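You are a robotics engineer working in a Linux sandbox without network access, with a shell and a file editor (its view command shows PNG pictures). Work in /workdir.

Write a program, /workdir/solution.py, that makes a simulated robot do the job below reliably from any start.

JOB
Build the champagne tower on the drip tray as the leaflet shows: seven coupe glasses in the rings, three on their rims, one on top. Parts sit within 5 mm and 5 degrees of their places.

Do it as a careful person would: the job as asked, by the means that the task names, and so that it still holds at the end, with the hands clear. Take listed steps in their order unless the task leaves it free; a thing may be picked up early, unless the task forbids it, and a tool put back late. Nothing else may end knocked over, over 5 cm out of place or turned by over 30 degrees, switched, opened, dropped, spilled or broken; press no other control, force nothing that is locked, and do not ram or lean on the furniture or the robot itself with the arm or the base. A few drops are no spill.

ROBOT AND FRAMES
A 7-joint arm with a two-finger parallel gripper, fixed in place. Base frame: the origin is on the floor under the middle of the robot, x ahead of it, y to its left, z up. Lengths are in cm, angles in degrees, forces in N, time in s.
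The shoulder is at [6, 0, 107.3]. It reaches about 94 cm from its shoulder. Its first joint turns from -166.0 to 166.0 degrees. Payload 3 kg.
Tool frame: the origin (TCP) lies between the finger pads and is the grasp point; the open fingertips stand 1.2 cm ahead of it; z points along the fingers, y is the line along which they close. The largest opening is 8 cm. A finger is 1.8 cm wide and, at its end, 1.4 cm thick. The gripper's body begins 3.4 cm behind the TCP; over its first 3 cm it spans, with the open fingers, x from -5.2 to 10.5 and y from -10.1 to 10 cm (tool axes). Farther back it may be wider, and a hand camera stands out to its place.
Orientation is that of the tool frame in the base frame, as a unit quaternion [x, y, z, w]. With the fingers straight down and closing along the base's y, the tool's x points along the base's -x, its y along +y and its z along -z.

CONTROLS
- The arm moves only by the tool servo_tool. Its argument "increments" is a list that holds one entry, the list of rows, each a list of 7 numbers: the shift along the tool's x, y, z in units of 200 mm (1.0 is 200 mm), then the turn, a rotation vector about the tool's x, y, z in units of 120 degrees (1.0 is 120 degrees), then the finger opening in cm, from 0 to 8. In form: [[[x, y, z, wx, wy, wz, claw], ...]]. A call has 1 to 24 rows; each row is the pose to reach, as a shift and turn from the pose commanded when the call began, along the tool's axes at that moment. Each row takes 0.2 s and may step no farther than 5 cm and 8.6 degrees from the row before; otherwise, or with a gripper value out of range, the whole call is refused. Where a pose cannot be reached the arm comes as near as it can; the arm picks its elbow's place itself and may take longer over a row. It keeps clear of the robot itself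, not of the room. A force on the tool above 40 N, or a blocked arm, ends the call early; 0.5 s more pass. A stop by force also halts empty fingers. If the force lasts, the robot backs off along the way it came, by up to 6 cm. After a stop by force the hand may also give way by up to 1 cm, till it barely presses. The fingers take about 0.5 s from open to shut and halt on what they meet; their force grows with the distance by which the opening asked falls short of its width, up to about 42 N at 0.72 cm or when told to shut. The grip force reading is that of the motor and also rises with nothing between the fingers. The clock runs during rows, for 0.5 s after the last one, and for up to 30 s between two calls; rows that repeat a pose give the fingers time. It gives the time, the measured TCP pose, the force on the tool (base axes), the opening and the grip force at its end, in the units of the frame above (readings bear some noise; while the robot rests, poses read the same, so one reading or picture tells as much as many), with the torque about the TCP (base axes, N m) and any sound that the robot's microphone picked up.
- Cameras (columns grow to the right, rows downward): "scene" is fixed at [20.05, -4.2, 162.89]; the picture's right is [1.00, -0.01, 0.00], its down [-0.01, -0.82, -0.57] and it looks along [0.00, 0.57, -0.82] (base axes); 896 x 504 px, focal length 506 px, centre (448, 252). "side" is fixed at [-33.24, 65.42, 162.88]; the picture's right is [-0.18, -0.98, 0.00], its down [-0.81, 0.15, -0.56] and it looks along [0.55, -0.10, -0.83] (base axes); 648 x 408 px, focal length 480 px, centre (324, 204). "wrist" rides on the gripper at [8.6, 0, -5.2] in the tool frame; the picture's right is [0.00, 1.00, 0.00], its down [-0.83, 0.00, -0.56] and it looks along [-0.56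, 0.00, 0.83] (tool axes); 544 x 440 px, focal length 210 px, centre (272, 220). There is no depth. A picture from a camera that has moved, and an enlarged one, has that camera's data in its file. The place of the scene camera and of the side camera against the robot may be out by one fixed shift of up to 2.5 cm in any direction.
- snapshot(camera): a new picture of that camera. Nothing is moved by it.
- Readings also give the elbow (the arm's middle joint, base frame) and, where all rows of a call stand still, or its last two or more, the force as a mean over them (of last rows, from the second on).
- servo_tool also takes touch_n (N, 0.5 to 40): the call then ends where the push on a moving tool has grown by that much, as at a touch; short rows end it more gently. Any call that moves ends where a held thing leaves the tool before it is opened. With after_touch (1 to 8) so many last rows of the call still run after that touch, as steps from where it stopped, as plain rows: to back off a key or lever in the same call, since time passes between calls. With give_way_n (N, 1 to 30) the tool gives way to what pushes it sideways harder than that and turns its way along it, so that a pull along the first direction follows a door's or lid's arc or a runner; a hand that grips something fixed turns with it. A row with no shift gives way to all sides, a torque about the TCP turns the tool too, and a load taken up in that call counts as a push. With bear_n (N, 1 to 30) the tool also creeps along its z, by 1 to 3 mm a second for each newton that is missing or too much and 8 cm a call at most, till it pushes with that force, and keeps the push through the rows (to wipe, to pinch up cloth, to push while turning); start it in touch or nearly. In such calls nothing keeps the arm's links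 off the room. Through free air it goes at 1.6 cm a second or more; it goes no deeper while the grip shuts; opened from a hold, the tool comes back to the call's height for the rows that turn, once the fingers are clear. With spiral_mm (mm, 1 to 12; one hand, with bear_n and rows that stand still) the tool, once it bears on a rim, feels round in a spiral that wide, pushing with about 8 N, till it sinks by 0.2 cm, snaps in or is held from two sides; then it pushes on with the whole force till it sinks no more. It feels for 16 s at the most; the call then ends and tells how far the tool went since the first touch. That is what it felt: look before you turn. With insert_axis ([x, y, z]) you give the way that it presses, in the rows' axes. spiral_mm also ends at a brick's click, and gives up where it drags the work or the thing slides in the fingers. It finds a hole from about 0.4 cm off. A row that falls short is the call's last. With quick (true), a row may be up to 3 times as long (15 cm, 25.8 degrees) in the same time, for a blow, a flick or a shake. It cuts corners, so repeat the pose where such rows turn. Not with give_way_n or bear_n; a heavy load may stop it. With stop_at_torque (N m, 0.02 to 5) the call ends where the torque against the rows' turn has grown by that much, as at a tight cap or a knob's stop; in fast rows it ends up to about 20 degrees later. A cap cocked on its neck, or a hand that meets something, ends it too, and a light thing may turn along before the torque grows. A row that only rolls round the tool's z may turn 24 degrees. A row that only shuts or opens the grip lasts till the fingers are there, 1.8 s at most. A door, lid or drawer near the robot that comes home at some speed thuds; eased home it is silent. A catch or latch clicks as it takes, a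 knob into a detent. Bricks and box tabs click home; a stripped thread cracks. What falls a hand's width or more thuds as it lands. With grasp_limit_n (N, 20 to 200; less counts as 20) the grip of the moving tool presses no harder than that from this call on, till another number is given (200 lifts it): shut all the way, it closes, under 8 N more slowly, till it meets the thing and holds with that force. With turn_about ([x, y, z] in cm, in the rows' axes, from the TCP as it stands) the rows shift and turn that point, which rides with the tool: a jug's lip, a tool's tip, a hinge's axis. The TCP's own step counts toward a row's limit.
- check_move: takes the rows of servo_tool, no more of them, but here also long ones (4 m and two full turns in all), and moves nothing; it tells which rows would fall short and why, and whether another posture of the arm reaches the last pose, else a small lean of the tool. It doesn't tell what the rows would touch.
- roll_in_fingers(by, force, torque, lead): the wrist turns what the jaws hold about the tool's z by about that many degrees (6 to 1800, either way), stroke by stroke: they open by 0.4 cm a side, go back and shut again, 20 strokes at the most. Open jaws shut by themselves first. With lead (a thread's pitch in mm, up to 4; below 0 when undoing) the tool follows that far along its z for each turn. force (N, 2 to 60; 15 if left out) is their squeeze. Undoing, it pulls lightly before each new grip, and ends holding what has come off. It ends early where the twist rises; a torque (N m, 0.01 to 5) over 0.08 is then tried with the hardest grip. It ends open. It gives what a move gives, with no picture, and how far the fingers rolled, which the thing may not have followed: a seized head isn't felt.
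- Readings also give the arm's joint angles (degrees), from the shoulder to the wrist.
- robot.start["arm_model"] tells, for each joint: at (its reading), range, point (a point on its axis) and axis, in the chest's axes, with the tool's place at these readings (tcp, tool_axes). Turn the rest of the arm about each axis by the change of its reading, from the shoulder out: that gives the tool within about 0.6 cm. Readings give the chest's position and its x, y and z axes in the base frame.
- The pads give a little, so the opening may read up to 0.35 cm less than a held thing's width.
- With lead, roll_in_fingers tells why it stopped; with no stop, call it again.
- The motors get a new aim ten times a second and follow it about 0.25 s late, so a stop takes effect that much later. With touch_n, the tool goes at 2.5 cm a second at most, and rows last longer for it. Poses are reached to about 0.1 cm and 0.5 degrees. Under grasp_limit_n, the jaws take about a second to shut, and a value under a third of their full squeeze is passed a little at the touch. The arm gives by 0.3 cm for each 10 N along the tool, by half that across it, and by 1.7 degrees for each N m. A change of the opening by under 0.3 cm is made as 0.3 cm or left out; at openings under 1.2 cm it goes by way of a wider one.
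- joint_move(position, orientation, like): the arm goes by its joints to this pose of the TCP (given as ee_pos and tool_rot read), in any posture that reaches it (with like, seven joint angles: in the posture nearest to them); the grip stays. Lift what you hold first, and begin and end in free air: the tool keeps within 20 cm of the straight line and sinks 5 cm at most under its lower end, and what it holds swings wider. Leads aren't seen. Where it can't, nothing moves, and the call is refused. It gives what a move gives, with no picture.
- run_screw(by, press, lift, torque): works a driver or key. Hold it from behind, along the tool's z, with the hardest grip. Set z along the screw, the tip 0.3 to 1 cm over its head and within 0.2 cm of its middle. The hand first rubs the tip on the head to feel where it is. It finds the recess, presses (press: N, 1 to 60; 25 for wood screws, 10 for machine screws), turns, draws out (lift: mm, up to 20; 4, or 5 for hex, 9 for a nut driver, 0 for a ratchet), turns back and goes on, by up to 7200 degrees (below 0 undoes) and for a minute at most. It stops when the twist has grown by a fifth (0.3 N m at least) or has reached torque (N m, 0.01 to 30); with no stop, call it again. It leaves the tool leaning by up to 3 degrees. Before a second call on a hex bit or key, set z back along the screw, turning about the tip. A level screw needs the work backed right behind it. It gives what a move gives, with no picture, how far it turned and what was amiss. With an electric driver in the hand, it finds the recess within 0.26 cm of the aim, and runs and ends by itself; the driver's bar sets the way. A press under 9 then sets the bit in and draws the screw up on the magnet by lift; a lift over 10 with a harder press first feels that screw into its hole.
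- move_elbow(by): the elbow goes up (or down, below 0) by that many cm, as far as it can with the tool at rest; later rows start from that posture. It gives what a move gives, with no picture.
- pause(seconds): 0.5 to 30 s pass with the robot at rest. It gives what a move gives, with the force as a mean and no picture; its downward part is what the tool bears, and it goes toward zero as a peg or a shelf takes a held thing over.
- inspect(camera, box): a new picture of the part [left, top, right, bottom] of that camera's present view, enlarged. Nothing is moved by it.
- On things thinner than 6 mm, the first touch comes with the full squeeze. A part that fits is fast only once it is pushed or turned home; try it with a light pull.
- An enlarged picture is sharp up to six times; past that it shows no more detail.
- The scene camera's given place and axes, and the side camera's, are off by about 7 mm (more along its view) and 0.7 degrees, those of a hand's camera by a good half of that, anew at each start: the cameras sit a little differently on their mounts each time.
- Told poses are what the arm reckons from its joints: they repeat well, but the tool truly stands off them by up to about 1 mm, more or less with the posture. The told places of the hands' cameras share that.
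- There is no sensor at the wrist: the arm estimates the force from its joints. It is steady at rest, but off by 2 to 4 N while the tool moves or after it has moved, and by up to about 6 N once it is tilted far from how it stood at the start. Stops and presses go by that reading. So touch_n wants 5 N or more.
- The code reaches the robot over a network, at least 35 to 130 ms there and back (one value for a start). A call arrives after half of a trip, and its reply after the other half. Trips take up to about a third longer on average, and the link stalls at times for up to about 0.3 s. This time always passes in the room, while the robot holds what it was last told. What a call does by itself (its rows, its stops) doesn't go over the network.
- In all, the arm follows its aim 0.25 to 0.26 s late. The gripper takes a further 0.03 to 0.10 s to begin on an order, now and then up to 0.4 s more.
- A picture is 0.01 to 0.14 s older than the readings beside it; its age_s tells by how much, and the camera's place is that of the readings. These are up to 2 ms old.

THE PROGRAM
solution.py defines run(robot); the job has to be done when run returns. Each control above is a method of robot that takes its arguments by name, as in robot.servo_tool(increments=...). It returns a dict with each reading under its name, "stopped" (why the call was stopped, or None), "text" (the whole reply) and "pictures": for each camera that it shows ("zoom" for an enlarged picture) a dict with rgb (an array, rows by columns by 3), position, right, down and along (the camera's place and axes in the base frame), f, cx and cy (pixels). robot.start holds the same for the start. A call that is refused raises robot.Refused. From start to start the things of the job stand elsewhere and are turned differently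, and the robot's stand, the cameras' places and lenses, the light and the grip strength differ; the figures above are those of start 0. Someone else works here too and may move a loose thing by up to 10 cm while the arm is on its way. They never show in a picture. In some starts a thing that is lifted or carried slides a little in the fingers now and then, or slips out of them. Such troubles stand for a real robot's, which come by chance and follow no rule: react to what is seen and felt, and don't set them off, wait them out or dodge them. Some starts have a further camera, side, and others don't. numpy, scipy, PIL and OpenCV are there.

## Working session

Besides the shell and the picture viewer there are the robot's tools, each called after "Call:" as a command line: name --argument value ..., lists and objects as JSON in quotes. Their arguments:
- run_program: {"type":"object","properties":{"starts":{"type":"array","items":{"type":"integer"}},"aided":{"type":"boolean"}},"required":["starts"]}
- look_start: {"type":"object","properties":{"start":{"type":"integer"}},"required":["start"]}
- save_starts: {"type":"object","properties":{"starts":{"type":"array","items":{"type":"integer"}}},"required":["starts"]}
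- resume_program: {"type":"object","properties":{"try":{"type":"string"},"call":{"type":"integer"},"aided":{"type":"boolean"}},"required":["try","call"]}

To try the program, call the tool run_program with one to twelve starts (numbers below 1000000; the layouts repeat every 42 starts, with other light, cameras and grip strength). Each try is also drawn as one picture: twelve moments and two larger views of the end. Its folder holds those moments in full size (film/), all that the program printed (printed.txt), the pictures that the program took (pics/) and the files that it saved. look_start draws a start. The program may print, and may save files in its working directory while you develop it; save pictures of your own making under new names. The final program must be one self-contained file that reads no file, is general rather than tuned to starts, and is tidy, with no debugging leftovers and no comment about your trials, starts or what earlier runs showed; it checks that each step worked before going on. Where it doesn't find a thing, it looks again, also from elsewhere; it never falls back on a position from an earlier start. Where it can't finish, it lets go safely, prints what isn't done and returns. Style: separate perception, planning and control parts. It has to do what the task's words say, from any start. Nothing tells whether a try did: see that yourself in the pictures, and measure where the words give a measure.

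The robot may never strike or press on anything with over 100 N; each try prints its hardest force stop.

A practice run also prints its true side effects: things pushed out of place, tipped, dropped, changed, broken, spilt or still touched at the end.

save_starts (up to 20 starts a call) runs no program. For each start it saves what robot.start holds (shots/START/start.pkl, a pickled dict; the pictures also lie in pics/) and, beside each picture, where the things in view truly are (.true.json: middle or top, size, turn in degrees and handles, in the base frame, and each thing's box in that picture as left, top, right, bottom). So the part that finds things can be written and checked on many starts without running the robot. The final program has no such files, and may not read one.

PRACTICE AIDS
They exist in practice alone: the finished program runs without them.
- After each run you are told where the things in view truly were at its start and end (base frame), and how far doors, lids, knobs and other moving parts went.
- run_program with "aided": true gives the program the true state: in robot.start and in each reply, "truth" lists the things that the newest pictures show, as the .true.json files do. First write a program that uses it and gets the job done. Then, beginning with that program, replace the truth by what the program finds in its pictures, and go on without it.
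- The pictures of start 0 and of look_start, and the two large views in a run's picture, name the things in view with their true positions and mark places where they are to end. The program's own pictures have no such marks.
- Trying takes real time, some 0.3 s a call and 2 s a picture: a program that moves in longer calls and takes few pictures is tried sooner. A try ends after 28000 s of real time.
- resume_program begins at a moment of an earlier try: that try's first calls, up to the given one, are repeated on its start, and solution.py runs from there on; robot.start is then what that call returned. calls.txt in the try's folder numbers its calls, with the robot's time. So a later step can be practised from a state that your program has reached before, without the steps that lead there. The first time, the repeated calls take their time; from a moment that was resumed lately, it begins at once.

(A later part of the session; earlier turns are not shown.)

```bash
cd /workdir && cat src/0_head.py src/1_perception.py
```

```text
"""Build a champagne tower of eleven coupes (7 + 3 + 1) on the drip tray.

Perception fits the tray's rings and the glasses' gold rims in the pictures and carves out the
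free room; planning picks slots, grips and ways; control moves the arm and checks every step.
Lengths are in cm and angles in degrees. A glass's place is the middle of its foot's underside.
"""
from collections import Counter
from contextlib import suppress
from dataclasses import dataclass, field
from functools import cached_property

import cv2
import numpy as np
from scipy import ndimage
from scipy.optimize import least_squares
from scipy.spatial.transform import Rotation

UP = np.array([0.0, 0.0, 1.0])

GLASS_HEIGHT = 8.8
GLASS_RADIUS = 3.65
GOLD_HEIGHT = 8.72          # middle line of the gold band
GOLD_RADIUS = 3.53
FOOT_RADIUS = 2.92
FOOT_EDGE = 0.1             # height of the foot's outline
WALL_FLARE = 7.0            # slope of the bowl's wall at the rim
WALL_RADIUS = 3.45
LYING_TILT = 85.0           # of a glass that rests on its rim and its foot

TRAY_RADIUS = 12.9          # heights of the tray count from the table
TRAY_HEIGHT = 1.9
TRAY_FLOOR = 0.5
RING_TOP = 0.93
RING_RADIUS = 3.37
RING_PITCH = 7.6

LEAFLET_WIDTH = 42.0
LEAFLET_DEPTH = 19.5
LEAFLET_HEIGHT = 26.5
LEAFLET_SLOPE = 2.0         # rise of its face for each cm back

TALLEST = 30.0              # room left over the table for things not seen yet
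HANGING_DEPTH = 10.0        # room left for things that hang on the wall
HANGING_ABOVE = 17.0
ROOM_HALF = 70              # how far from the tray the room is mapped
ROOM_HEIGHT = 70


class Trouble(Exception):
    """A step did not work as planned."""


class Slip(Trouble):
    def __init__(self):
        super().__init__("the glass has slipped out of the fingers")


def unit(angle):
    """Level unit vectors with the given headings."""
    a = np.radians(angle)
    return np.stack([np.cos(a), np.sin(a), np.zeros_like(a)], -1)


def heading(vector):
    return np.degrees(np.arctan2(vector[..., 1], vector[..., 0]))


def level_distance(a, b):
    return np.linalg.norm((np.asarray(a) - b)[..., :2], axis=-1)


def without(feet, foot):
    return [other for other in feet if np.linalg.norm(other - foot) > 2.0]


def stands_on(upper, lower):
    return abs(upper[2] - lower[2] - GLASS_HEIGHT) < 1.0 and level_distance(upper, lower) < 1.5 * GLASS_RADIUS


def overlap(foot, other):
    return abs(foot[2] - other[2]) < 1.0 and level_distance(foot, other) < 2 * GLASS_RADIUS


def off_tray(foot, tray):
    return level_distance(foot, tray.centre) > TRAY_RADIUS + 2.0


def wrap(angle, period=360.0):
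    return (angle + period / 2) % period - period / 2


def turn(rotation_vector):
    return Rotation.from_rotvec(np.array(rotation_vector, float), degrees=True).as_matrix()


def turning(start, end):
    """The shortest turn from one direction to another."""
    pivot = np.cross(start, end)
    length = np.linalg.norm(pivot)
    return turn(pivot / (length + 1e-12) * np.degrees(np.arctan2(length, start @ end)))


def turn_vector(matrix):
    return Rotation.from_matrix(matrix).as_rotvec(degrees=True)


@dataclass(frozen=True, eq=False)
class Tray:
    centre: np.ndarray      # on the table
    yaw: float              # heading of one outer ring

    def rings(self):
        return self.centre + np.vstack([np.zeros(3), RING_PITCH * unit(self.yaw + 60.0 * np.arange(6))])


@dataclass(frozen=True, eq=False)
class Leaflet:
    edge: np.ndarray        # middle of its front edge on the table
    yaw: float              # heading of one who reads it


@dataclass(frozen=True, eq=False)
class Glass:
    foot: np.ndarray
    axis: np.ndarray = field(default_factory=UP.copy)

    @cached_property
    def axes(self):
        """The shortest turn from upright."""
        return turning(UP, self.axis)

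    @property
    def tilt(self):
        return float(np.degrees(np.arccos(np.clip(self.axis[2], -1, 1))))

    @property
    def fallen(self):
        return self.tilt > 35.0

    @property
    def top(self):
        return self.foot + GLASS_HEIGHT * self.axis

    @property
    def plumb_foot(self):
        """The foot of an upright glass with the same rim."""
        return self.top - GLASS_HEIGHT * UP


def lying(spot, yaw, tilt=LYING_TILT):
    """A glass with the edge of its foot on the table, its middle over the spot and its mouth at this heading."""
    sine, cosine = np.sin(np.radians(tilt)), np.cos(np.radians(tilt))
    return Glass(spot + sine * (FOOT_RADIUS * UP - GLASS_HEIGHT / 2 * unit(yaw)), sine * unit(yaw) + cosine * UP)


def stand_ins(fallen, tray):
    """Feet of upright glasses that together take up the room of the fallen ones."""
    return [np.array([*(glass.foot + height * glass.axis)[:2], tray.centre[2]])
            for glass in fallen for height in (1.5, GLASS_HEIGHT - 2.0)]


# ---------------------------------------------------------------------------------------------
# Perception
# ---------------------------------------------------------------------------------------------

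class View:
    """A picture with its camera. The mount is the camera's shift and turn from its told pose."""

    def __init__(self, picture, mount=None):
        self.rgb = np.asarray(picture["rgb"], np.float32)
        self.told_place = np.array(picture["position"], float)
        self.told_axes = np.column_stack([picture["right"], picture["down"], picture["along"]])
        self.focal = float(picture["f"])
        self.middle = np.array([picture["cx"], picture["cy"]], float)
        self.size = np.array(self.rgb.shape[1::-1])
        self.remount(np.zeros(6) if mount is None else mount)

    def remount(self, mount):
        self.place = self.told_place + self.told_axes @ mount[:3]
        self.axes = self.told_axes @ turn(mount[3:])

    def project(self, points):
        """Pixels of points, and the pixels that one cm covers there (NaN behind the camera)."""
        local = (points - self.place) @ self.axes
        scale = self.focal / np.where(local[..., 2] > 1.0, local[..., 2], np.nan)
        return self.middle + local[..., :2] * scale[..., None], scale

    def sample(self, image, points, outside=0.0):
        """The image's values at a two-dimensional array of points."""
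        pixels = np.nan_to_num(self.project(points)[0] - 0.5, nan=-9.0).astype(np.float32)
        return cv2.remap(image.astype(np.float32), np.clip(pixels, -9, 9999), None, cv2.INTER_LINEAR,
                         borderValue=outside)

    def box(self, points, border):
        """The part of the picture that holds the points."""
        pixels = self.project(points)[0].reshape(-1, 2)
        low = np.clip(np.nanmin(pixels, 0) - border, 0, self.size - 32)
        high = np.clip(np.nanmax(pixels, 0) + border, low + 32, self.size)
        return [int(v) for v in (*low, *high)]

    @property
    def green(self):
        return self.rgb[..., 1]

    @property
    def gold(self):
        return self.rgb[..., 1] - self.rgb[..., 2]

    @cached_property
    def gold_lines(self):
        return np.clip((thin_lines(cv2.GaussianBlur(self.gold, (0, 0), 0.6), 9) - 6) / 14, 0, 1)

    @cached_property
    def teal(self):
        red, green, blue = np.moveaxis(cv2.GaussianBlur(self.rgb, (0, 0), 1.0) + 8, 2, 0)
        return np.log((green + blue) / (2 * red))

    @property
    def copper(self):
        red, green, blue = np.moveaxis(cv2.GaussianBlur(self.rgb, (0, 0), 0.8), 2, 0)
        redness = (red - green) / (red + 20)
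        return (redness > 0.14) & (green - blue > -0.1 * (red - green)) & (green - blue < 0.9 * (red - green))


def plane(centre, half, step):
    """A level square grid of points."""
    ticks = step * np.arange(-round(half / step), round(half / step) + 1)
    x, y = np.meshgrid(ticks, ticks, indexing="ij")
    return centre + np.dstack([x, y, np.zeros_like(x)])


def band(inner, outer, step):
    """A kernel that averages over a ring-shaped band."""
    radius = np.linalg.norm(plane(np.zeros(3), outer + step, step), axis=2)
    kernel = np.clip(np.minimum(radius - inner, outer - radius) / step + 0.5, 0, 1)
    return (kernel / kernel.sum()).astype(np.float32)


def average(image, kernel):
    return cv2.filter2D(image, -1, kernel, borderType=cv2.BORDER_CONSTANT)


def thin_lines(image, width):
    return cv2.morphologyEx(np.ascontiguousarray(image), cv2.MORPH_TOPHAT,
                            cv2.getStructuringElement(cv2.MORPH_ELLIPSE, (width, width)))


def circle(centre, radius, axis=UP, count=60):
    return centre + radius * unit(np.arange(count) * 360.0 / count) @ turning(UP, axis).T


class Trace:
    """Where a picture shows the lines that are expected near some circles."""

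    def __init__(self, view, image, circles, reach, contrast):
        pixels, scale = view.project(circles)
        along = np.roll(pixels, -1, -2) - np.roll(pixels, 1, -2)
        normal = np.stack([along[..., 1], -along[..., 0]], -1)
        normal /= np.linalg.norm(normal, axis=-1, keepdims=True) + 1e-9
        pixels, normal, scale = pixels.reshape(-1, 2), normal.reshape(-1, 2), scale.ravel()
        offsets = np.linspace(-reach, reach, 41)
        spots = pixels[:, None] + (normal * scale[:, None])[:, None] * offsets[:, None] - 0.5
        spots = np.nan_to_num(spots, nan=-9.0)
        profiles = ndimage.map_coordinates(image, [spots[..., 1], spots[..., 0]], order=1, cval=np.nan)
        self.in_view = ~np.isnan(profiles).any(1)
        profiles = np.nan_to_num(profiles)
        index = np.arange(len(offsets))
        peak = profiles[:, 5:-5].argmax(1)[:, None] + 5
        top = np.take_along_axis(profiles, peak, 1)
        base = np.maximum(np.where(index < peak, profiles, np.inf).min(1),
                          np.where(index > peak, profiles, np.inf).min(1))[:, None]
        excess = profiles - (base + 0.3 * (top - base))
        run = np.cumsum(excess <= 0, 1)
        weight = np.clip(excess, 0, 0.2 * np.abs(top - base)) * (run == np.take_along_axis(run, peak, 1))
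        shift = weight @ offsets / (weight.sum(1) + 1e-9)
        self.view = view
        self.found = self.in_view & ((top - base)[:, 0] > contrast)
        self.pixels = (pixels + normal * (shift * scale)[:, None])[self.found]
        self.normal = (normal / scale[:, None])[self.found]

    def errors(self, circles):
        """How far, in cm across the line of sight, the circles lie from what was found."""
        pixels = self.view.project(circles)[0].reshape(-1, 2)[self.found]
        return np.nan_to_num(((pixels - self.pixels) * self.normal).sum(1), nan=5.0)

    def support(self, circles, within=0.08):
        """The share of the circles that the picture confirms."""
        return np.sum(np.abs(self.errors(circles)) < within) / len(self.found)


def solve(errors, start, scale):
    return least_squares(errors, start, loss="cauchy", f_scale=scale, max_nfev=30).x


def ring_circles(tray):
    return np.array([circle(c + RING_TOP * UP, RING_RADIUS) for c in tray.rings()])


def spot_tray(view, around, half, heights):
    """A rough place of the tray from its copper wall: (score, centre on the table)."""
    step, copper, best = 0.5, view.copper, (0.0, None)
    wall, outside, inside = band(11.2, 12.6, step), band(13.8, 15.5, step), band(0.0, 9.5, step)
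    for height in heights:
        grid = plane(np.array([around[0], around[1], height + 0.7 * TRAY_HEIGHT]), half, step)
        seen = view.sample(copper, grid)
        score = (average(seen, wall) - average(seen, outside)) * (average(seen, inside) < 0.6)
        cell = np.unravel_index(score.argmax(), score.shape)
        if score[cell] > best[0]:
            best = (float(score[cell]), np.array([*grid[cell][:2], height]))
    return best


def match_rings(view, centre, heights):
    """The best match of the seven rings near a rough centre, sought along the line of sight."""
    step, best = 0.15, (-1.0, None)
    lines = np.clip(thin_lines(view.green, 7) / 40, 0, 1)
    yaws = np.arange(0.0, 60.0, 1.5)
    shifts = np.rint(RING_PITCH * unit(yaws[:, None] + 60.0 * np.arange(6))[..., :2] / step).astype(int)
    kernel = band(RING_RADIUS - 0.2, RING_RADIUS + 0.2, step)
    for height in heights:
        middle = view.place + (centre - view.place) * (height - view.place[2]) / (centre[2] - view.place[2])
        grid = plane(middle + RING_TOP * UP, 14.0, step)
        fit = average(view.sample(lines, grid), kernel)
        low, high = len(grid) // 2 - 15, len(grid) // 2 + 16
        for yaw, ring_shifts in zip(yaws, shifts):
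            score = fit[low:high, low:high] + sum(fit[low + i:high + i, low + j:high + j] for i, j in ring_shifts)
            i, j = np.unravel_index(score.argmax(), score.shape)
            if score[i, j] > best[0]:
                best = (score[i, j], Tray(grid[low + i, low + j] - RING_TOP * UP, yaw))
    return best[1]


def fit_tray(views, guesses, mount=None, free_height=True):
    """Refine the tray from a guess for each view and, if a mount is given, the camera's mount with it.

    Gives the tray, the mount and the share of the rings that the views confirm.
    """
    def unpack(values):
        if mount is not None:
            for view in views:
                view.remount(values[4:])
        return ring_circles(Tray(values[:3], values[3]))

    def errors(values):
        circles = unpack(values)
        pull = [0.05 * values[4:], [0.0 if free_height else 30 * (values[2] - first.centre[2])]]
        return np.concatenate([trace.errors(circles) for trace in traces] + pull)

    first = guesses[0]
    values = np.concatenate([first.centre, [first.yaw], [] if mount is None else mount])
    expected = [ring_circles(Tray(guess.centre, first.yaw + wrap(guess.yaw - first.yaw, 60.0))) for guess in guesses]
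    for reach, scale in ((0.8, 0.3), (0.6, 0.1), (0.45, 0.04)):
        traces = [Trace(view, view.green, circles, reach, 18) for view, circles in zip(views, expected)]
        values = solve(errors, values, scale)
        expected = [unpack(values)] * len(views)
    return Tray(values[:3], values[3]), values[4:], np.mean([trace.support(expected[0]) for trace in traces])


def find_tray(view, around, half, heights):
    """The tray in a picture of the hand camera, or None."""
    _, centre = spot_tray(view, around, half, heights)
    if centre is None:
        return None
    free_height = len(heights) > 1
    tray = match_rings(view, centre, centre[2] + (np.arange(-3.0, 3.1, 0.6) if free_height else np.zeros(1)))
    tray, _, support = fit_tray([view], [tray], free_height=free_height)
    return tray if support > 0.45 else None


def tray_in_place(view, tray):
    circles = ring_circles(tray)
    trace = Trace(view, view.green, circles, 0.45, 18)
    return trace.support(circles, 0.2) > 0.38 * trace.in_view.mean()


def gold_circle(glass):
    return circle(glass.foot + GOLD_HEIGHT * glass.axis, GOLD_RADIUS, glass.axis)


def fit_standing(view, foot, reach=0.9):
    """Refine the place of a glass that stands upright at a known height: (foot, support)."""
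    def rim(values):
        return gold_circle(Glass(np.append(values, foot[2])))

    values = np.array(foot[:2])
    for span, scale in ((reach, 0.2), (0.5, 0.05)):
        trace = Trace(view, view.gold, rim(values), span, 12)
        if trace.found.sum() < 10:
            return foot, 0.0
        values = solve(lambda v: trace.errors(rim(v)), values, scale)
    return np.append(values, foot[2]), trace.support(rim(values), 0.12)


def find_foot(view, glass):
    """The middle of the pale disc that shows near where the glass's foot is expected, or None."""
    step, half = 0.05, 16
    level = plane(FOOT_EDGE * UP, FOOT_RADIUS + 1.2, step)
    grid = glass.foot + level @ glass.axes.T
    image, corner = view.sample(view.green, grid), len(grid) // 2 - half

    def shade(radius, spoke):
        i, j = corner + np.rint(radius * spoke[:2] / step).astype(int)
        return image[i:i + 2 * half + 1, j:j + 2 * half + 1]

    rises = [np.min([shade(FOOT_RADIUS - inset, spoke) for inset in (0.08, 0.3, 0.55)], 0)
             - shade(FOOT_RADIUS + 0.08, spoke) for spoke in unit(np.arange(0.0, 360.0, 5.0))]
    votes = ndimage.gaussian_filter(np.clip(np.array(rises) / 30, 0, 1).mean(0), 0.7)
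    i, j = np.unravel_index(votes.argmax(), votes.shape)
    rival = np.where(np.hypot(*np.ogrid[-i:len(votes) - i, -j:len(votes) - j]) > 0.35 / step, votes, 0).max()
    return grid[corner + i, corner + j] if votes[i, j] > 1.3 * rival else None


def fit_glass(view, guess):
    """Place and tilt of a glass seen from close by, from its rim and its foot: (glass, support)."""
    def unpack(values):
        axis = turn([values[3], values[4], 0.0]) @ guess.axis
        return Glass(guess.top + values[:3] - GLASS_HEIGHT * axis, axis)

    def errors(values):
        glass = unpack(values)
        parts = [rim.errors(gold_circle(glass)), np.repeat(0.4 * values[:2], 20), 0.002 * values[3:]]
        if foot is not None:
            pixels, scale = view.project(np.array([glass.foot + FOOT_EDGE * glass.axis, foot]))
            parts.append(np.repeat(0.5 * (pixels[0] - pixels[1]) / scale[0], 60))
        return np.concatenate(parts)

    values, foot = np.zeros(5), None
    for scale in (0.15, 0.1, 0.05):
        rim = Trace(view, view.gold, gold_circle(unpack(values)), 0.5, 15)
        if rim.found.sum() < 20:
            return guess, 0.0
        values = solve(errors, values, scale)
        foot = find_foot(view, unpack(values))
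    return unpack(values), rim.support(gold_circle(unpack(values)), 0.1)


def see_glass(view, guess):
    """A glass that is about as guessed, seen from close by, or None."""
    if guess.fallen:
        glass, support = fit_rim([view], guess, 0.5)
        return guess if support > 0.35 and level_distance(glass.top, guess.top) < 0.5 else None
    foot, support = fit_standing(view, guess.foot)
    tilted, tilted_support = fit_glass(view, Glass(foot))
    if tilted.tilt > 1.5 and tilted_support > 0.45:
        return tilted
    return Glass(foot) if support > 0.45 else None


def follow_held(view, guess, hinge):
    """A held glass, which may have sunk in the fingers or swung about the hinge: (glass, support)."""
    fits = [fit_glass(view, guess)]
    if fits[0][1] < 0.6:
        axes = [turn(angle * hinge) @ guess.axis for angle in (0, 8, -8, 16, -16, 25, -25)]
        fits += [fit_glass(view, Glass(guess.top - drop * UP - GLASS_HEIGHT * axis, axis))
                 for axis in axes for drop in (0.0, 0.5, 1.0, 1.5)]
    return max(fits, key=lambda fit: fit[1] + 0.1 * (fit is fits[0]))


def spot_glasses(views, centre, half):
    """Rough feet of glasses that stand level with the centre, from the gold rims in the views that show them best."""
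    step, scores = 0.25, []
    grid = plane(centre, half, step)
    rim, inside = band(GOLD_RADIUS - 0.15, GOLD_RADIUS + 0.15, step), band(1.5, GOLD_RADIUS - 0.9, step)
    for view in views:
        seen = view.sample(view.gold_lines, grid + GOLD_HEIGHT * UP)
        scores.append(average(cv2.dilate(seen, np.ones((2, 2))), rim) - average(seen, inside))
    score = np.sort(scores, 0)[-3:].mean(0)
    peaks = (score > 0.4) & (score == ndimage.maximum_filter(score, 21))
    return grid[peaks][np.argsort(-score[peaks])]


def find_glasses(views, tray, around, half, support):
    """The feet of the upright glasses on the table whose rims the best views confirm with this support."""
    feet, guesses = [], spot_glasses(views, np.array([*around[:2], tray.centre[2]]), half)
    for guess in guesses[off_tray(guesses, tray)][:20]:
        fits = sorted((fit_standing(view, guess, 0.6) for view in views), key=lambda fit: -fit[1])[:3]
        if np.mean([fit[1] for fit in fits]) > support and all(level_distance(guess, foot) > 6 for foot in feet):
            feet.append(np.median([fit[0] for fit in fits], 0))
    return feet


def see_standing(views, tray, spot):
    """The glass that stands on the table at about this spot, or None."""
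    return next((Glass(foot) for foot in find_glasses(views, tray, spot, 8.0, 0.4)
                 if level_distance(foot, spot) < GLASS_RADIUS), None)


def spot_fallen(views, tray, feet, colour):
    """Rough glasses that lie with the edge of the foot on the table, the likeliest first.

    The stem and the bowl of such a glass hide the table from all views, and the room round them is seen free.
    """
    step, border = 0.4, 26
    grid, masks = plane(tray.centre, 60.0, step), [bare_table(view, colour) for view in views]
    free = np.array([np.sort([view.sample(mask, grid + z * UP) for view, mask in zip(views, masks)], 0)[-2:].mean(0)
                     for z in step * np.arange(32)])
    for foot in feet:
        free[:, level_distance(grid, foot) < FOOT_RADIUS] = 1.0
    free, size = np.pad(free, [(0, 0), (border, border), (border, border)]), len(grid)

    def share_free(glass, rings):
        points = np.vstack([circle(glass.foot + height * glass.axis, radius, glass.axis, 6) for height, radius in rings])
        cells = np.rint(points[points[:, 2] > 0.5] / step).astype(int) + [border, border, 0]
        return sum(free[k, i:i + size, j:j + size] for i, j, k in cells) / len(cells)

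    shapes = [lying(-GLASS_HEIGHT / 2 * unit(yaw), yaw, tilt)
              for tilt in LYING_TILT - 8.0 * np.arange(4) for yaw in np.arange(0.0, 360.0, 7.5)]
    scores = [share_free(shape, [(-1.2, 1.0), (2.0, 1.9), (3.6, 2.2), (7.8, 4.6), (10.0, 2.0)])
              - 1.5 * share_free(shape, [(1.0, 0.2), (3.0, 0.2), (6.3, 1.9), (8.0, 3.0)]) for shape in shapes]
    score, best = np.max(scores, 0), np.argmax(scores, 0)
    peaks = (score == ndimage.maximum_filter(score, 25)) & (score > 0.5)
    order = np.argsort(-score[peaks])
    return [Glass(centre + shapes[index].foot, shapes[index].axis)
            for centre, index in zip(grid[peaks][order], best[peaks][order])]


def fit_rim(views, guess, trust=0.05):
    """Place and tilt of a glass from its rim in several views: (glass, support in the best of them)."""
    def unpack(values):
        axis = turn(values[3:]) @ guess.axis
        return Glass(guess.top + values[:3] - GLASS_HEIGHT * axis, axis)

    def errors(values):
        rim = gold_circle(unpack(values))
        return np.concatenate([trace.errors(rim) for trace in traces] + [trust * values[:3], 0.1 * trust * values[3:]])

    values = np.zeros(6)
    for reach, scale in ((0.8, 0.2), (0.6, 0.1), (0.5, 0.05)):
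        traces = [Trace(view, view.gold, gold_circle(unpack(values)), reach, 12) for view in views]
        values = solve(errors, values, scale)
    glass = unpack(values)
    return glass, np.mean(sorted(trace.support(gold_circle(glass), 0.12) for trace in traces)[-3:])


def see_fallen(views, rough):
    """A fallen glass near a rough one, from enlarged views, or None."""
    glass, support = max((fit_rim(views, Glass(rough.foot + shift * rough.axis, turn(swing * UP) @ rough.axis))
                          for shift in (0.0, -0.6, -1.2, 0.6) for swing in (0.0, -8.0, 8.0)), key=lambda fit: fit[1])
    return glass if support > 0.4 and glass.fallen else None


def table_colour(views, tray):
    """The bluish green of the table top: of all that is about as coloured as the top beside the tray."""
    around = np.array([circle(tray.centre, TRAY_RADIUS + gap) for gap in (2.0, 3.0, 4.0)])
    rough = np.nanpercentile([view.sample(view.teal, around, np.nan) for view in views], 60)
    return float(np.median(np.concatenate([view.teal[np.abs(view.teal - rough - 0.07) < 0.1] for view in views])))


def bare_table(view, colour):
    return cv2.erode(((np.abs(view.teal - colour) < 0.065) & (view.green < 225)).astype(np.uint8), np.ones((3, 3)))


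def find_leaflet(views, tray, colour):
    """The leaflet near the tray: a patch of table that no picture shows bare, with paper over it."""
    step, best = 0.5, (0.45, None)
    grid = plane(tray.centre, 55.0, step)
    bare = np.max([view.sample(bare_table(view, colour), grid) for view in views], 0)
    along, back = np.meshgrid(np.arange(-40, 40.1, step), np.arange(TRAY_RADIUS - 3, 40, step), indexing="ij")
    width, margin, depth = round(LEAFLET_WIDTH / step), 4, 12
    for yaw in np.arange(0.0, 360.0, 1.0):
        cells = (along[..., None] * unit(yaw - 90.0) + back[..., None] * unit(yaw) + 55.0) / step
        sums = cv2.integral(ndimage.map_coordinates(bare, [cells[..., 0], cells[..., 1]], order=1))

        def mean(left, right, near, far):
            i, j = np.ogrid[margin:len(sums) - width - margin, margin:sums.shape[1] - depth]
            total = sums[i + right, j + far] - sums[i + left, j + far] - sums[i + right, j + near] + sums[i + left, j + near]
            return total / (right - left) / (far - near)

        sides = mean(-margin, 0, 0, depth) + mean(width, width + margin, 0, depth)
        score = 0.6 * mean(0, width, -margin, 0) + 0.2 * sides - 2 * mean(0, width, 0, depth)
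        i, j = np.unravel_index(score.argmax(), score.shape)
        if score[i, j] > best[0]:
            edge = (along[i + margin, 0] + LEAFLET_WIDTH / 2) * unit(yaw - 90.0) + back[0, j + margin] * unit(yaw)
            best = (score[i, j], Leaflet(tray.centre + edge, yaw))
    return best[1]


def table_edges(bare, leaflet):
    """The straight edges of the table from its bare points: (direction to the wall, near depth, far depth)."""
    ticks, best = np.arange(-70.0, 40.1, 0.25), (0.0, None)
    for normal in unit(leaflet.yaw + np.arange(-10.0, 10.1, 0.5)):
        counts = np.histogram((bare - leaflet.edge) @ normal, ticks)[0].astype(float)
        rise = ndimage.gaussian_filter1d(counts, 4.0, order=1)
        if rise.max() > best[0]:
            far = np.where(np.abs(ticks[1:] - LEAFLET_DEPTH - 6.0) < 6.0, rise, np.inf).argmin()
            best = (rise.max(), (normal, *(leaflet.edge @ normal + ticks[[rise.argmax(), far]])))
    return best[1]


def map_room(views, tray, leaflet, feet, colour):
    """Which 1 cm cells over the table are taken by things other than glasses.

    A cell is free once a picture shows the bare table behind it. Of the other cells those count
    that stand on a patch which is never seen bare, or join one and hide the table from several views.
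    The wall begins at the table's far edge, and room is left for what hangs on it.
    """
    grid, levels = plane(tray.centre, ROOM_HALF, 1.0), np.arange(5.0, TALLEST + 0.5)
    masks = [bare_table(view, colour) for view in views]
    fingers = ndimage.binary_dilation(~np.any(masks, 0), iterations=9)
    masks = [np.where(fingers, 0.5, mask) for mask in masks]
    bare = ndimage.binary_opening(np.max([view.sample(mask, grid) for view, mask in zip(views, masks)], 0) > 0.9)
    normal, near, far = table_edges(grid[bare], leaflet)
    bare &= (grid @ normal > near) & (grid @ normal < far)
    free, hiding = np.zeros((2, *bare.shape, len(levels)), int)
    for view, mask in zip(views, masks):
        height = view.place[2] - tray.centre[2]
        for index, level in enumerate(levels[levels < height - 1]):
            seen = view.sample(mask, grid + level * UP, np.nan)
            behind = view.place + (grid - view.place) * height / (height - level) - grid[0, 0]
            free[..., index] += seen > 0.9
            hiding[..., index] += (seen < 0.1) & ndimage.map_coordinates(bare, [behind[..., 0], behind[..., 1]], order=0)
    along, back = np.abs((grid - leaflet.edge) @ unit(leaflet.yaw - 90.0)), (grid - leaflet.edge) @ unit(leaflet.yaw)
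    known = (along < LEAFLET_WIDTH / 2 + 3) & (back > -3) & (back < LEAFLET_DEPTH)
    known |= (level_distance(grid, tray.centre) < TRAY_RADIUS + 2) | (grid @ normal < near + 1.0)
    for foot in feet:
        known |= level_distance(grid, foot) < GLASS_RADIUS + 1.2
    standing = (free == 0) & ndimage.binary_opening(~bare & ~known)[..., None]
    solid = ndimage.binary_propagation(standing, mask=standing | (free == 0) & (hiding >= 3) & ~known[..., None])
    paper = np.clip((back + 0.5) * LEAFLET_SLOPE, 0, LEAFLET_HEIGHT) * (along < LEAFLET_WIDTH / 2 + 0.5)
    heights = np.maximum(np.where(solid, levels + 0.5, 0.0).max(2), paper * (back < LEAFLET_DEPTH))
    z = np.arange(ROOM_HEIGHT)
    return (z <= heights[..., None]) | ((grid @ normal)[..., None] > far - HANGING_DEPTH * (z > HANGING_ABOVE))


def agreed_foot(views, guess, votes):
    """The foot of a glass near the guess if so many views agree on it, else None."""
    feet = [foot for foot, support in (fit_standing(view, guess) for view in views) if support > 0.4]
    agreeing = [foot for foot in feet if level_distance(foot, np.median(feet, 0)) < 0.3]
    return np.mean(agreeing, 0) if len(agreeing) >= votes else None


def find_stacked(views, tray):
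    """The feet of the glasses in the tower that show clearly, wherever they stand in their tier."""
    guesses = np.vstack([spot_glasses(views, tray.centre + (TRAY_FLOOR + tier * GLASS_HEIGHT) * UP, TRAY_RADIUS + 3.0)
                         for tier in range(3)])
    feet = [agreed_foot(views, guess, 2) for guess in guesses[~off_tray(guesses, tray)]]
    return [foot for foot in feet if foot is not None]


def follow_glasses(view, feet, foot, tray):
    """The feet once more, after a look at one of them. Glasses near it that have been moved get their new places."""
    moved = [seen for seen in find_glasses([view], tray, foot, 24.0, 0.55)
             if all(level_distance(seen, other) > 1.0 for other in feet)]
    if moved and fit_standing(view, foot, 0.6)[1] < 0.35:
        feet = without(feet, foot)
    for seen in moved:
        feet = without(feet, seen) + [seen]
    return feet
```

```bash
cd /workdir && cat src/2_poses.py src/3a_kin.py src/3b_plan.py
```

```text
# ---------------------------------------------------------------------------------------------
# Planning: poses and ways
# ---------------------------------------------------------------------------------------------

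def pointing_down(yaw):
    """Axes of the tool with the fingers straight down and the camera's side at this heading."""
    return np.column_stack([unit(yaw), unit(yaw - 90.0), -UP])


@dataclass(frozen=True, eq=False)
class Pose:
    place: np.ndarray
    axes: np.ndarray

    def shifted(self, shift):
        return Pose(self.place + shift, self.axes)

    def at_height(self, z):
        return Pose(np.array([*self.place[:2], z]), self.axes)


class Ways:
    """Ways that swing about the shoulder and never turn the wrist across its stop."""

    WRIST_STOP = 45.0       # heading of the camera's side against the arm that the wrist can't pass

    def __init__(self, shoulder):
        self.shoulder = shoulder

    def wrist_turn(self, yaw, swing):
        return (yaw - swing - self.WRIST_STOP) % 360 + self.WRIST_STOP

    def numbers(self, pose):
        """Heading and distance from the shoulder, height, wrist turn, and the tool's lean."""
        lean = turning(-UP, pose.axes[:, 2])
        yaw, swing = heading(lean.T @ pose.axes[:, 0]), heading(pose.place - self.shoulder)
        return np.array([swing, level_distance(pose.place, self.shoulder), pose.place[2], self.wrist_turn(yaw, swing),
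                         *turn_vector(pointing_down(yaw).T @ pose.axes)])

    def pose(self, numbers):
        swing, distance, z, wrist = numbers[:4]
        place = np.array([*(self.shoulder + distance * unit(swing))[:2], z])
        return Pose(place, pointing_down(swing + wrist) @ turn(numbers[4:]))

    def between(self, start, goal, shares):
        a, b = self.numbers(start), self.numbers(goal)
        return [self.pose(a + (b - a) * share) for share in shares]

    def steps(self, start, goal, shift, angle):
        """How many even steps of at most this shift and angle the way takes."""
        poses = self.between(start, goal, np.linspace(0, 1, 5))
        return 4 * max(max(np.linalg.norm(b.place - a.place) / shift,
                           np.linalg.norm(turn_vector(a.axes.T @ b.axes)) / angle) for a, b in zip(poses, poses[1:]))

    def sample(self, start, goal, shift, angle):
        count = max(1, int(np.ceil(self.steps(start, goal, shift, angle))))
        return self.between(start, goal, np.arange(1, count + 1) / count)



class Kinematics:
    """The arm's joints for many poses at once."""

    SPARE = np.array([4.0, 6.0, 6.0, 3.5, 10.0, 8.0, 12.0])     # kept from the joints' ends
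    LEAST_BEND = 35.0

    def __init__(self, start):
        model = start["arm_model"]
        chest, origin = np.array(start["chest axes"], float).T, np.array(start["chest position"], float)
        self.home = np.array(model["at"], float)
        self.points = origin + np.array(model["point"]) @ chest.T
        self.axes = np.array(model["axis"]) @ chest.T
        self.axes /= np.linalg.norm(self.axes, axis=1, keepdims=True)
        self.tool = Pose(origin + chest @ model["tcp"], chest @ np.array(model["tool_axes"]).T)
        self.low, self.high = np.array(model["range"], float).T + [self.SPARE, -self.SPARE]
        self.low[3] = self.LEAST_BEND
        self.shoulder = self.points[0]
        self.ways = Ways(self.shoulder)

    def forward(self, joints):
        """Points and axes of the joints, and place and axes of the tool."""
        rotation, shift = np.tile(np.eye(3), (len(joints), 1, 1)), np.zeros((len(joints), 3))
        points, axes = [], []
        for point, axis, angle in zip(self.points, self.axes, (joints - self.home).T):
            points.append(rotation @ point + shift)
            axes.append(rotation @ axis)
            rotation = rotation @ turn(angle[:, None] * axis)
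            shift = points[-1] - rotation @ point
        return np.stack(points, 1), np.stack(axes, 1), rotation @ self.tool.place + shift, rotation @ self.tool.axes

    def inverse(self, poses):
        """Joint angles with the elbow up, and whether they reach each pose with some travel to spare."""
        places, axes = np.array([pose.place for pose in poses]), np.array([pose.axes for pose in poses])
        swing = heading(places - self.shoulder)
        wrist = self.ways.wrist_turn(heading(axes[:, :, 1]) + 90.0, swing)
        joints = np.tile([0.0, 15.0, 0.0, 115.0, 0.0, 55.0, 0.0], (len(places), 1))
        joints[:, 0], joints[:, 6] = swing, 180.0 - wrist
        moving = [0, 1, 3, 4, 5, 6]
        for _ in range(12):
            points, spins, place, tool_axes = self.forward(joints)
            twist = np.radians(turn_vector(axes @ tool_axes.transpose(0, 2, 1)))
            miss = np.hstack([places - place, 20 * twist])
            slopes = np.dstack([np.cross(spins, place[:, None] - points), 20 * spins])[:, moving]
            step = np.degrees(np.linalg.solve(slopes @ slopes.transpose(0, 2, 1) + 2 * np.eye(6),
                                              slopes @ miss[..., None])[..., 0])
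            joints[:, moving] += step / np.maximum(1.0, np.abs(step).max(1, keepdims=True) / 25)
        inside = np.all((joints > self.low) & (joints < self.high), 1)
        return joints, inside & (np.linalg.norm(miss, axis=1) < 0.2)


# ---------------------------------------------------------------------------------------------
# Planning: grips, clearances and transfers
# ---------------------------------------------------------------------------------------------

@dataclass(frozen=True)
class Grip:
    """A hold from above: across the bowl (side 0), or with the bowl's wall between the fingers."""
    side: int
    lean: float             # of the tool, about the line along which the fingers close
    flex: float = -90.0     # least angle of the wrist; near 0 a turning tool swings the elbow aside

    @property
    def opening(self):
        return 2.4 if self.side else 8.0

    @property
    def closing(self):
        return 0.0 if self.side else 6.0

    @property
    def cost(self):
        return 0.4 * abs(self.side) + 0.006 * abs(self.lean) + 0.02 * max(0.0, abs(self.lean) - 35.0)

    def holds(self, width):
        return 0.08 < width < 0.8 if self.side else 6.6 < width < 7.5

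    def roll(self, glass, yaws):
        """How far these yaws take the tool off the top of a glass that lies."""
        return np.abs(wrap(yaws - heading(glass.axis) - 180.0 * (self.lean < 0)))

    def pose(self, glass, yaw):
        """The yaw counts as if the glass stood upright.

        A tool that leans far stays short of the glass's middle, which keeps the palm off the rim.
        """
        flat, short = pointing_down(yaw), np.clip((abs(self.lean) - 30.0) / 35.0, 0.0, 0.75)
        place = (GLASS_HEIGHT - (0.5 if self.side else 0.8)) * UP + self.side * WALL_RADIUS * flat[:, 1]
        place = place + short * (UP - np.sign(self.lean) * flat[:, 0])
        axes = flat @ turn([self.side * WALL_FLARE, 0.0, 0.0]) @ turn([0.0, self.lean, 0.0])
        return Pose(glass.foot + glass.axes @ place, glass.axes @ axes)

    def hover(self, pose):
        """The pose from which the fingers slide down into this one. Their tips are clear of the rim there."""
        closing = pose.axes[:, 1] * (self.side == 0)
        return pose.shifted(4.5 * (UP - closing[2] * closing))


class FootGrip(Grip):
    """A hold on a glass that lies, with the upper edge of its foot between the fingers."""

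    def roll(self, glass, yaws):
        return super().roll(glass, yaws - 90.0 * self.side)

    def pose(self, glass, yaw):
        inward = unit(yaw - 90.0 * self.side)
        place, axes = FOOT_EDGE * UP - (FOOT_RADIUS - 0.6) * inward, np.column_stack([unit(yaw), self.side * UP, inward])
        return Pose(glass.foot + glass.axes @ place, glass.axes @ axes)

    def hover(self, pose):
        return pose.shifted(-4.5 * pose.axes[:, 2])


GRIPS = [Grip(0, lean) for lean in (0, 12, -12, 24, 35, 44, 52)] + [Grip(1, 0), Grip(-1, 0)]
RIGHTING_GRIPS = [Grip(0, lean, 28.0) for lean in (-35, -45, -52, -58, 50, 57, 65, 75)]
LAYING_GRIPS = [Grip(0, LYING_TILT), Grip(0, -LYING_TILT), FootGrip(1, 0), FootGrip(-1, 0)]
YAWS = np.arange(0.0, 360.0, 5.0)


@dataclass(frozen=True, eq=False)
class Transfer:
    source: Glass
    target: Glass
    grip: Grip
    pick_yaw: float
    place_yaw: float

    @property
    def pick_pose(self):
        return self.grip.pose(self.source, self.pick_yaw)

    @property
    def place_pose(self):
        return self.grip.pose(self.target, self.place_yaw)


@dataclass(frozen=True, eq=False)
class Held:
    """A glass in the fingers, as it was at one pose of the tool."""
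    glass: Glass
    pose: Pose

    def at(self, pose):
        rotation = pose.axes @ self.pose.axes.T
        return Glass(pose.place + rotation @ (self.glass.foot - self.pose.place), rotation @ self.glass.axis)


def box_points(low, high):
    """Points on the faces of a box."""
    ticks = [np.linspace(a, b, int((b - a) / 2.2) + 2) for a, b in zip(low, high)]
    points = np.stack(np.meshgrid(*ticks), -1).reshape(-1, 3)
    return points[np.any((points == low) | (points == high), 1)]


def finger_points(opening):
    return np.array([[x, side * (opening / 2 + share * thickness), z] for x in (-0.9, 0.0, 0.9) for side in (-1, 1)
                     for share in (0, 1) for z, thickness in ((1.2, 1.4), (-0.8, 1.8), (-3.0, 2.5))])


def glass_gap(points, feet):
    """The distance of points from the nearest glass."""
    gap = np.full(points.shape[:-1], 99.0)
    for foot in feet:
        out, above = level_distance(points, foot) - GLASS_RADIUS, points[..., 2] - foot[2] - GLASS_HEIGHT
        gap = np.minimum(gap, np.hypot(np.maximum(out, 0), np.maximum(above, 0)) + np.minimum(np.maximum(out, above), 0))
    return gap


class Space:
    """Rates poses by how clear the arm stays: below 0 is too close, 1 is at ease."""

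    HAND = np.vstack([box_points((-2.3, -10.3, -10.0), (2.3, 10.3, -3.4)),
                      box_points((-5.2, -3.3, -10.0), (10.5, 3.3, -3.4))])
    BASE_RADIUS = 9.0

    def __init__(self, kinematics, tray, room):
        self.kinematics = kinematics
        grid = plane(tray.centre, ROOM_HALF, 1.0)
        self.origin = grid[0, 0]
        base = level_distance(grid, kinematics.shoulder)[..., None] < self.BASE_RADIUS
        base = base & (tray.centre[2] + np.arange(ROOM_HEIGHT) < kinematics.shoulder[2] + self.BASE_RADIUS)
        self.gaps = ndimage.distance_transform_edt(~(room | base)) - 0.5

    def room_gap(self, points):
        return ndimage.map_coordinates(self.gaps, np.moveaxis(points - self.origin, -1, 0), order=1, mode="nearest")

    def arm_balls(self, joints):
        """Balls that cover the wrist and the forearm: middles and radii."""
        points, axes, _, tool_axes = self.kinematics.forward(joints)
        elbow, wrist, flange = points[:, 3], points[:, 4], points[:, 6]
        balls = [(flange - length * tool_axes[:, :, 2], 5.0) for length in (3, 8, 13)]
        balls += [(wrist + length * axes[:, 5], 5.5) for length in (-1.5, 3.5)]
        balls += [(wrist + share * (elbow - wrist) + aside * axes[:, 5], 6.0)
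                  for share, aside in ((0.15, 4.0), (0.3, 3.0), (0.45, 0.0), (0.6, 0.0), (0.8, 0.0), (1.0, 0.0))]
        return np.stack([middle for middle, _ in balls], 1), np.array([radius for _, radius in balls])

    def ease(self, poses, grip, feet, load=None):
        """The load is what the hand carries, as points in the tool's frame."""
        joints, reached = self.kinematics.inverse(poses)
        ease = np.full(len(poses), -9.0)
        if not reached.any():
            return ease
        _, _, places, axes = self.kinematics.forward(joints[reached])
        parts = [(finger_points(grip.opening), 0.6), (self.HAND, 0.8)] + ([] if load is None else [(load, 1.5)])
        parts = [(places[:, None] + points @ axes.transpose(0, 2, 1), 0.0, least) for points, least in parts]
        parts.append((*self.arm_balls(joints[reached]), 3.0))
        ease[reached] = np.min([np.minimum(glass_gap(points, feet) - radii - least,
                                           (self.room_gap(points) - radii - 0.3) / 3.7).min(1)
                                for points, radii, least in parts], 0)
        bend = np.minimum(joints[:, 3] - Kinematics.LEAST_BEND, joints[:, 5] - grip.flex)
        return np.minimum(ease, np.minimum(bend / 20.0, 1.0))


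def seating(pose, glass, target):
    """The pose that stands the glass, held so at the given pose, upright on the target."""
    righting = glass.axes.T if glass.tilt > 1.5 else np.eye(3)
    return Pose(target + righting @ (pose.place - glass.foot), righting @ pose.axes)


def overhead_pose(kinematics, point):
    """A pose from which the hand camera looks straight down from the point, or from as near it as it gets."""
    swing, wanted = heading(point - kinematics.shoulder), level_distance(point, kinematics.shoulder) - 4.0
    poses = [kinematics.ways.pose(np.array([swing, distance, point[2], 350.0, 0.0, 35.0, 0.0]))
             for distance in sorted(np.arange(20.0, 90.0, 2.0), key=lambda distance: abs(distance - wanted))]
    joints, reached = kinematics.inverse(poses)
    return poses[np.argmax(reached & (joints[:, 1] > -60) & (joints[:, 3] > 56))]


class Planner:
    """Chooses the order of the places, and for each one a glass, a grip and a way."""

    def __init__(self, space, tray, leaflet, shunned):
        """Poses near the shunned ones, at which something went wrong, are the last to be chosen."""
        self.space, self.tray, self.leaflet, self.shunned = space, tray, leaflet, shunned
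        self.ways = space.kinematics.ways

    def slots(self):
        """The tower's places in the leaflet's order. The outer rings end where the hand has most room."""
        centre, *outer = self.tray.rings() + TRAY_FLOOR * UP
        last = np.argmin([self.costs(Glass(ring), [centre, *outer]).min() + 0.01 * ring @ unit(self.leaflet.yaw)
                          for ring in outer])
        front = self.leaflet.yaw + 180.0
        front += wrap(self.tray.yaw + 30.0 - front, 60.0)
        second = centre + GLASS_HEIGHT * UP + RING_PITCH / np.sqrt(3) * unit(front + np.array([120.0, 240.0, 0.0]))
        return [centre, *outer[last + 1:], *outer[:last + 1], *second, centre + 2 * GLASS_HEIGHT * UP]

    def wrist_turns(self, glass):
        return self.ways.wrist_turn(YAWS, heading(glass.top - self.ways.shoulder))

    def costs(self, glass, feet, grips=GRIPS):
        """What it costs to hold a glass that is so placed, for each grip and yaw; infinite where it can't be done."""
        rows, off_middle = [], np.abs(self.wrist_turns(glass) - Ways.WRIST_STOP - 180.0)
        for grip in grips:
            poses = [grip.pose(glass, yaw) for yaw in YAWS]
            ease = self.space.ease(poses, grip, without(feet, glass.foot))
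            cost = grip.cost + (1 - ease) ** 2 + 0.1 * (1 - ease) / np.maximum(ease, 0.01)
            for bad in self.shunned:
                if np.linalg.norm(bad.place - poses[0].place) < 2 * GLASS_RADIUS:
                    twists = turn_vector(bad.axes.T @ np.array([pose.axes for pose in poses]))
                    cost += np.clip(1.5 - np.linalg.norm(twists, axis=1) / 40.0, 0.0, None)
            if glass.fallen:
                roll = grip.roll(glass, YAWS)
                cost = np.where(roll < 21.0, cost + 0.02 * roll, np.inf)
            rows.append(np.where((ease > 0) & (off_middle < 162.0), cost + 0.001 * off_middle, np.inf))
        return np.array(rows)

    def route(self, start, goal, grip, feet, heights, load=None):
        """The upper corners of the first roomy way that rises, swings over and sinks, or else of the roomiest."""
        best, enough = (0.0, None), min(0.35, 0.8 * self.space.ease([start, goal], grip, []).min())
        for z in heights[heights >= goal.place[2]]:
            up, over = start.at_height(z), goal.at_height(z)
            shafts = self.ways.sample(start, up, 3.0, 10.0) + self.ways.sample(goal, over, 3.0, 10.0)
            ease = min(self.space.ease(shafts, grip, []).min() + 0.1,
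                       self.space.ease([up, *self.ways.sample(up, over, 2.0, 8.0)], grip, feet, load).min())
            if ease > best[0]:
                best = (ease, (up, over))
            if ease > max(enough, 0.0):
                break
        return best[1]

    def empty_route(self, start, goal, feet):
        heights = self.tray.centre[2] + np.array([34.0, 38.0, 30.0, 26.0, 22.0, 18.0, 15.0])
        return self.route(start, goal, GRIPS[0], feet, heights)

    def loaded_route(self, start, goal, grip, glass, feet):
        """The lowest clear way for the glass that the hand holds at the start."""
        outline = np.vstack([circle(glass.foot + height * glass.axis, radius, glass.axis, 12)
                             for height, radius in ((0.0, FOOT_RADIUS), (0.0, 1.0), (6.0, 3.3), (GLASS_HEIGHT, GLASS_RADIUS))])
        heights = max(start.place[2], goal.place[2]) + np.arange(3.0, 34.0, 2.0)
        return self.route(start, goal, grip, feet, heights, (outline - start.place) @ start.axes)

    def best_transfer(self, sources, targets, feet, grips=GRIPS):
        """The cheapest transfer between (glass, costs) pairs that has a clear way, or None."""
        choices = []
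        for source, pick_costs in sources:
            for target, place_costs in targets:
                twist = np.abs(self.wrist_turns(source)[:, None] - self.wrist_turns(target))
                total = pick_costs[:, :, None] + place_costs[:, None, :] + 0.002 * twist
                for grip, costs in zip(grips, total):
                    i, j = np.unravel_index(costs.argmin(), costs.shape)
                    if np.isfinite(costs[i, j]):
                        choices.append((costs[i, j], Transfer(source, target, grip, YAWS[i], YAWS[j])))
        for _, choice in sorted(choices, key=lambda pair: pair[0])[:12]:
            others = without(feet, choice.source.foot)
            if self.loaded_route(choice.pick_pose, choice.place_pose, choice.grip, choice.source, others):
                return choice
        return None

    def free_spots(self, spots, feet, grips=GRIPS):
        """Those of the spots on the table at which a glass is easily fetched later, as (glass, costs) pairs."""
        return [(glass, self.costs(glass, feet, grips)) for glass in map(Glass, spots)
                if glass_gap(glass.foot, feet) > GLASS_RADIUS + 1.0 and not self.is_awkward(glass)]

    def righting(self, glass, feet, spots):
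        """A transfer that stands a fallen glass on a free spot, or None."""
        costs = self.costs(glass, feet, RIGHTING_GRIPS)
        if np.isinf(costs).all():
            return None
        return self.best_transfer([(glass, costs)], self.free_spots(spots, feet, RIGHTING_GRIPS), feet, RIGHTING_GRIPS)

    def laying(self, glass, feet, spots):
        """A transfer that lays a fallen glass along the table on a spot where it can be stood up, or None."""
        costs = self.costs(glass, feet, LAYING_GRIPS)
        if np.isinf(costs).all():
            return None
        targets = []
        for upright, standing_costs in self.free_spots(spots, feet, RIGHTING_GRIPS):
            for yaw in self.leaflet.yaw + np.array([45.0, 90.0, 135.0, 225.0, 270.0, 315.0]):
                target = lying(upright.foot, yaw)
                ends = np.array(stand_ins([target], self.tray))
                if off_tray(target.top, self.tray) and glass_gap(ends, feet).min() > GLASS_RADIUS + 1.0:
                    later = (self.costs(target, feet, RIGHTING_GRIPS).min(1) + standing_costs.min(1)).min()
                    targets.append((target, self.costs(target, feet, LAYING_GRIPS) + later))
        return self.best_transfer([(glass, costs)], targets, feet, LAYING_GRIPS)

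    def next_transfer(self, slot, loose, fallen, built, spots):
        """Fallen and awkward glasses go first, while the tower is low: to the slot, or to a free spot on the table.

        While they can't be taken, the glasses near them go first.
        """
        for glass in fallen:
            others = loose + built + stand_ins([other for other in fallen if other is not glass], self.tray)
            if transfer := self.righting(glass, others, spots) or self.laying(glass, others, spots):
                return transfer
        feet = loose + built + stand_ins(fallen, self.tray)
        sources = [(glass, self.costs(glass, feet)) for glass in map(Glass, loose)]
        direct = [(Glass(slot), self.costs(Glass(slot), feet))]
        astray = [(glass, costs) for glass, costs in sources if overlap(glass.foot, slot)]
        if astray:
            return self.best_transfer(astray, direct if len(astray) == 1 else self.free_spots(spots, feet), feet)
        awkward = [(glass, costs) for glass, costs in sources if self.is_awkward(glass)]
        waiting = [glass.top for glass in fallen] + [glass.top for glass, _ in awkward]
        blocking = [(glass, costs + 0.04 * min((level_distance(glass.foot, top) for top in waiting), default=0.0))
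                    for glass, costs in sources]
        return (self.best_transfer(awkward, direct, feet)
                or awkward and self.best_transfer(awkward, self.free_spots(spots, feet), feet)
                or self.best_transfer(blocking, direct, feet))

    def is_awkward(self, glass):
        """Whether the upright hand is ill at ease at this glass, whichever way it turns."""
        return self.costs(glass, [], GRIPS[:1]).min() > 0.45
```

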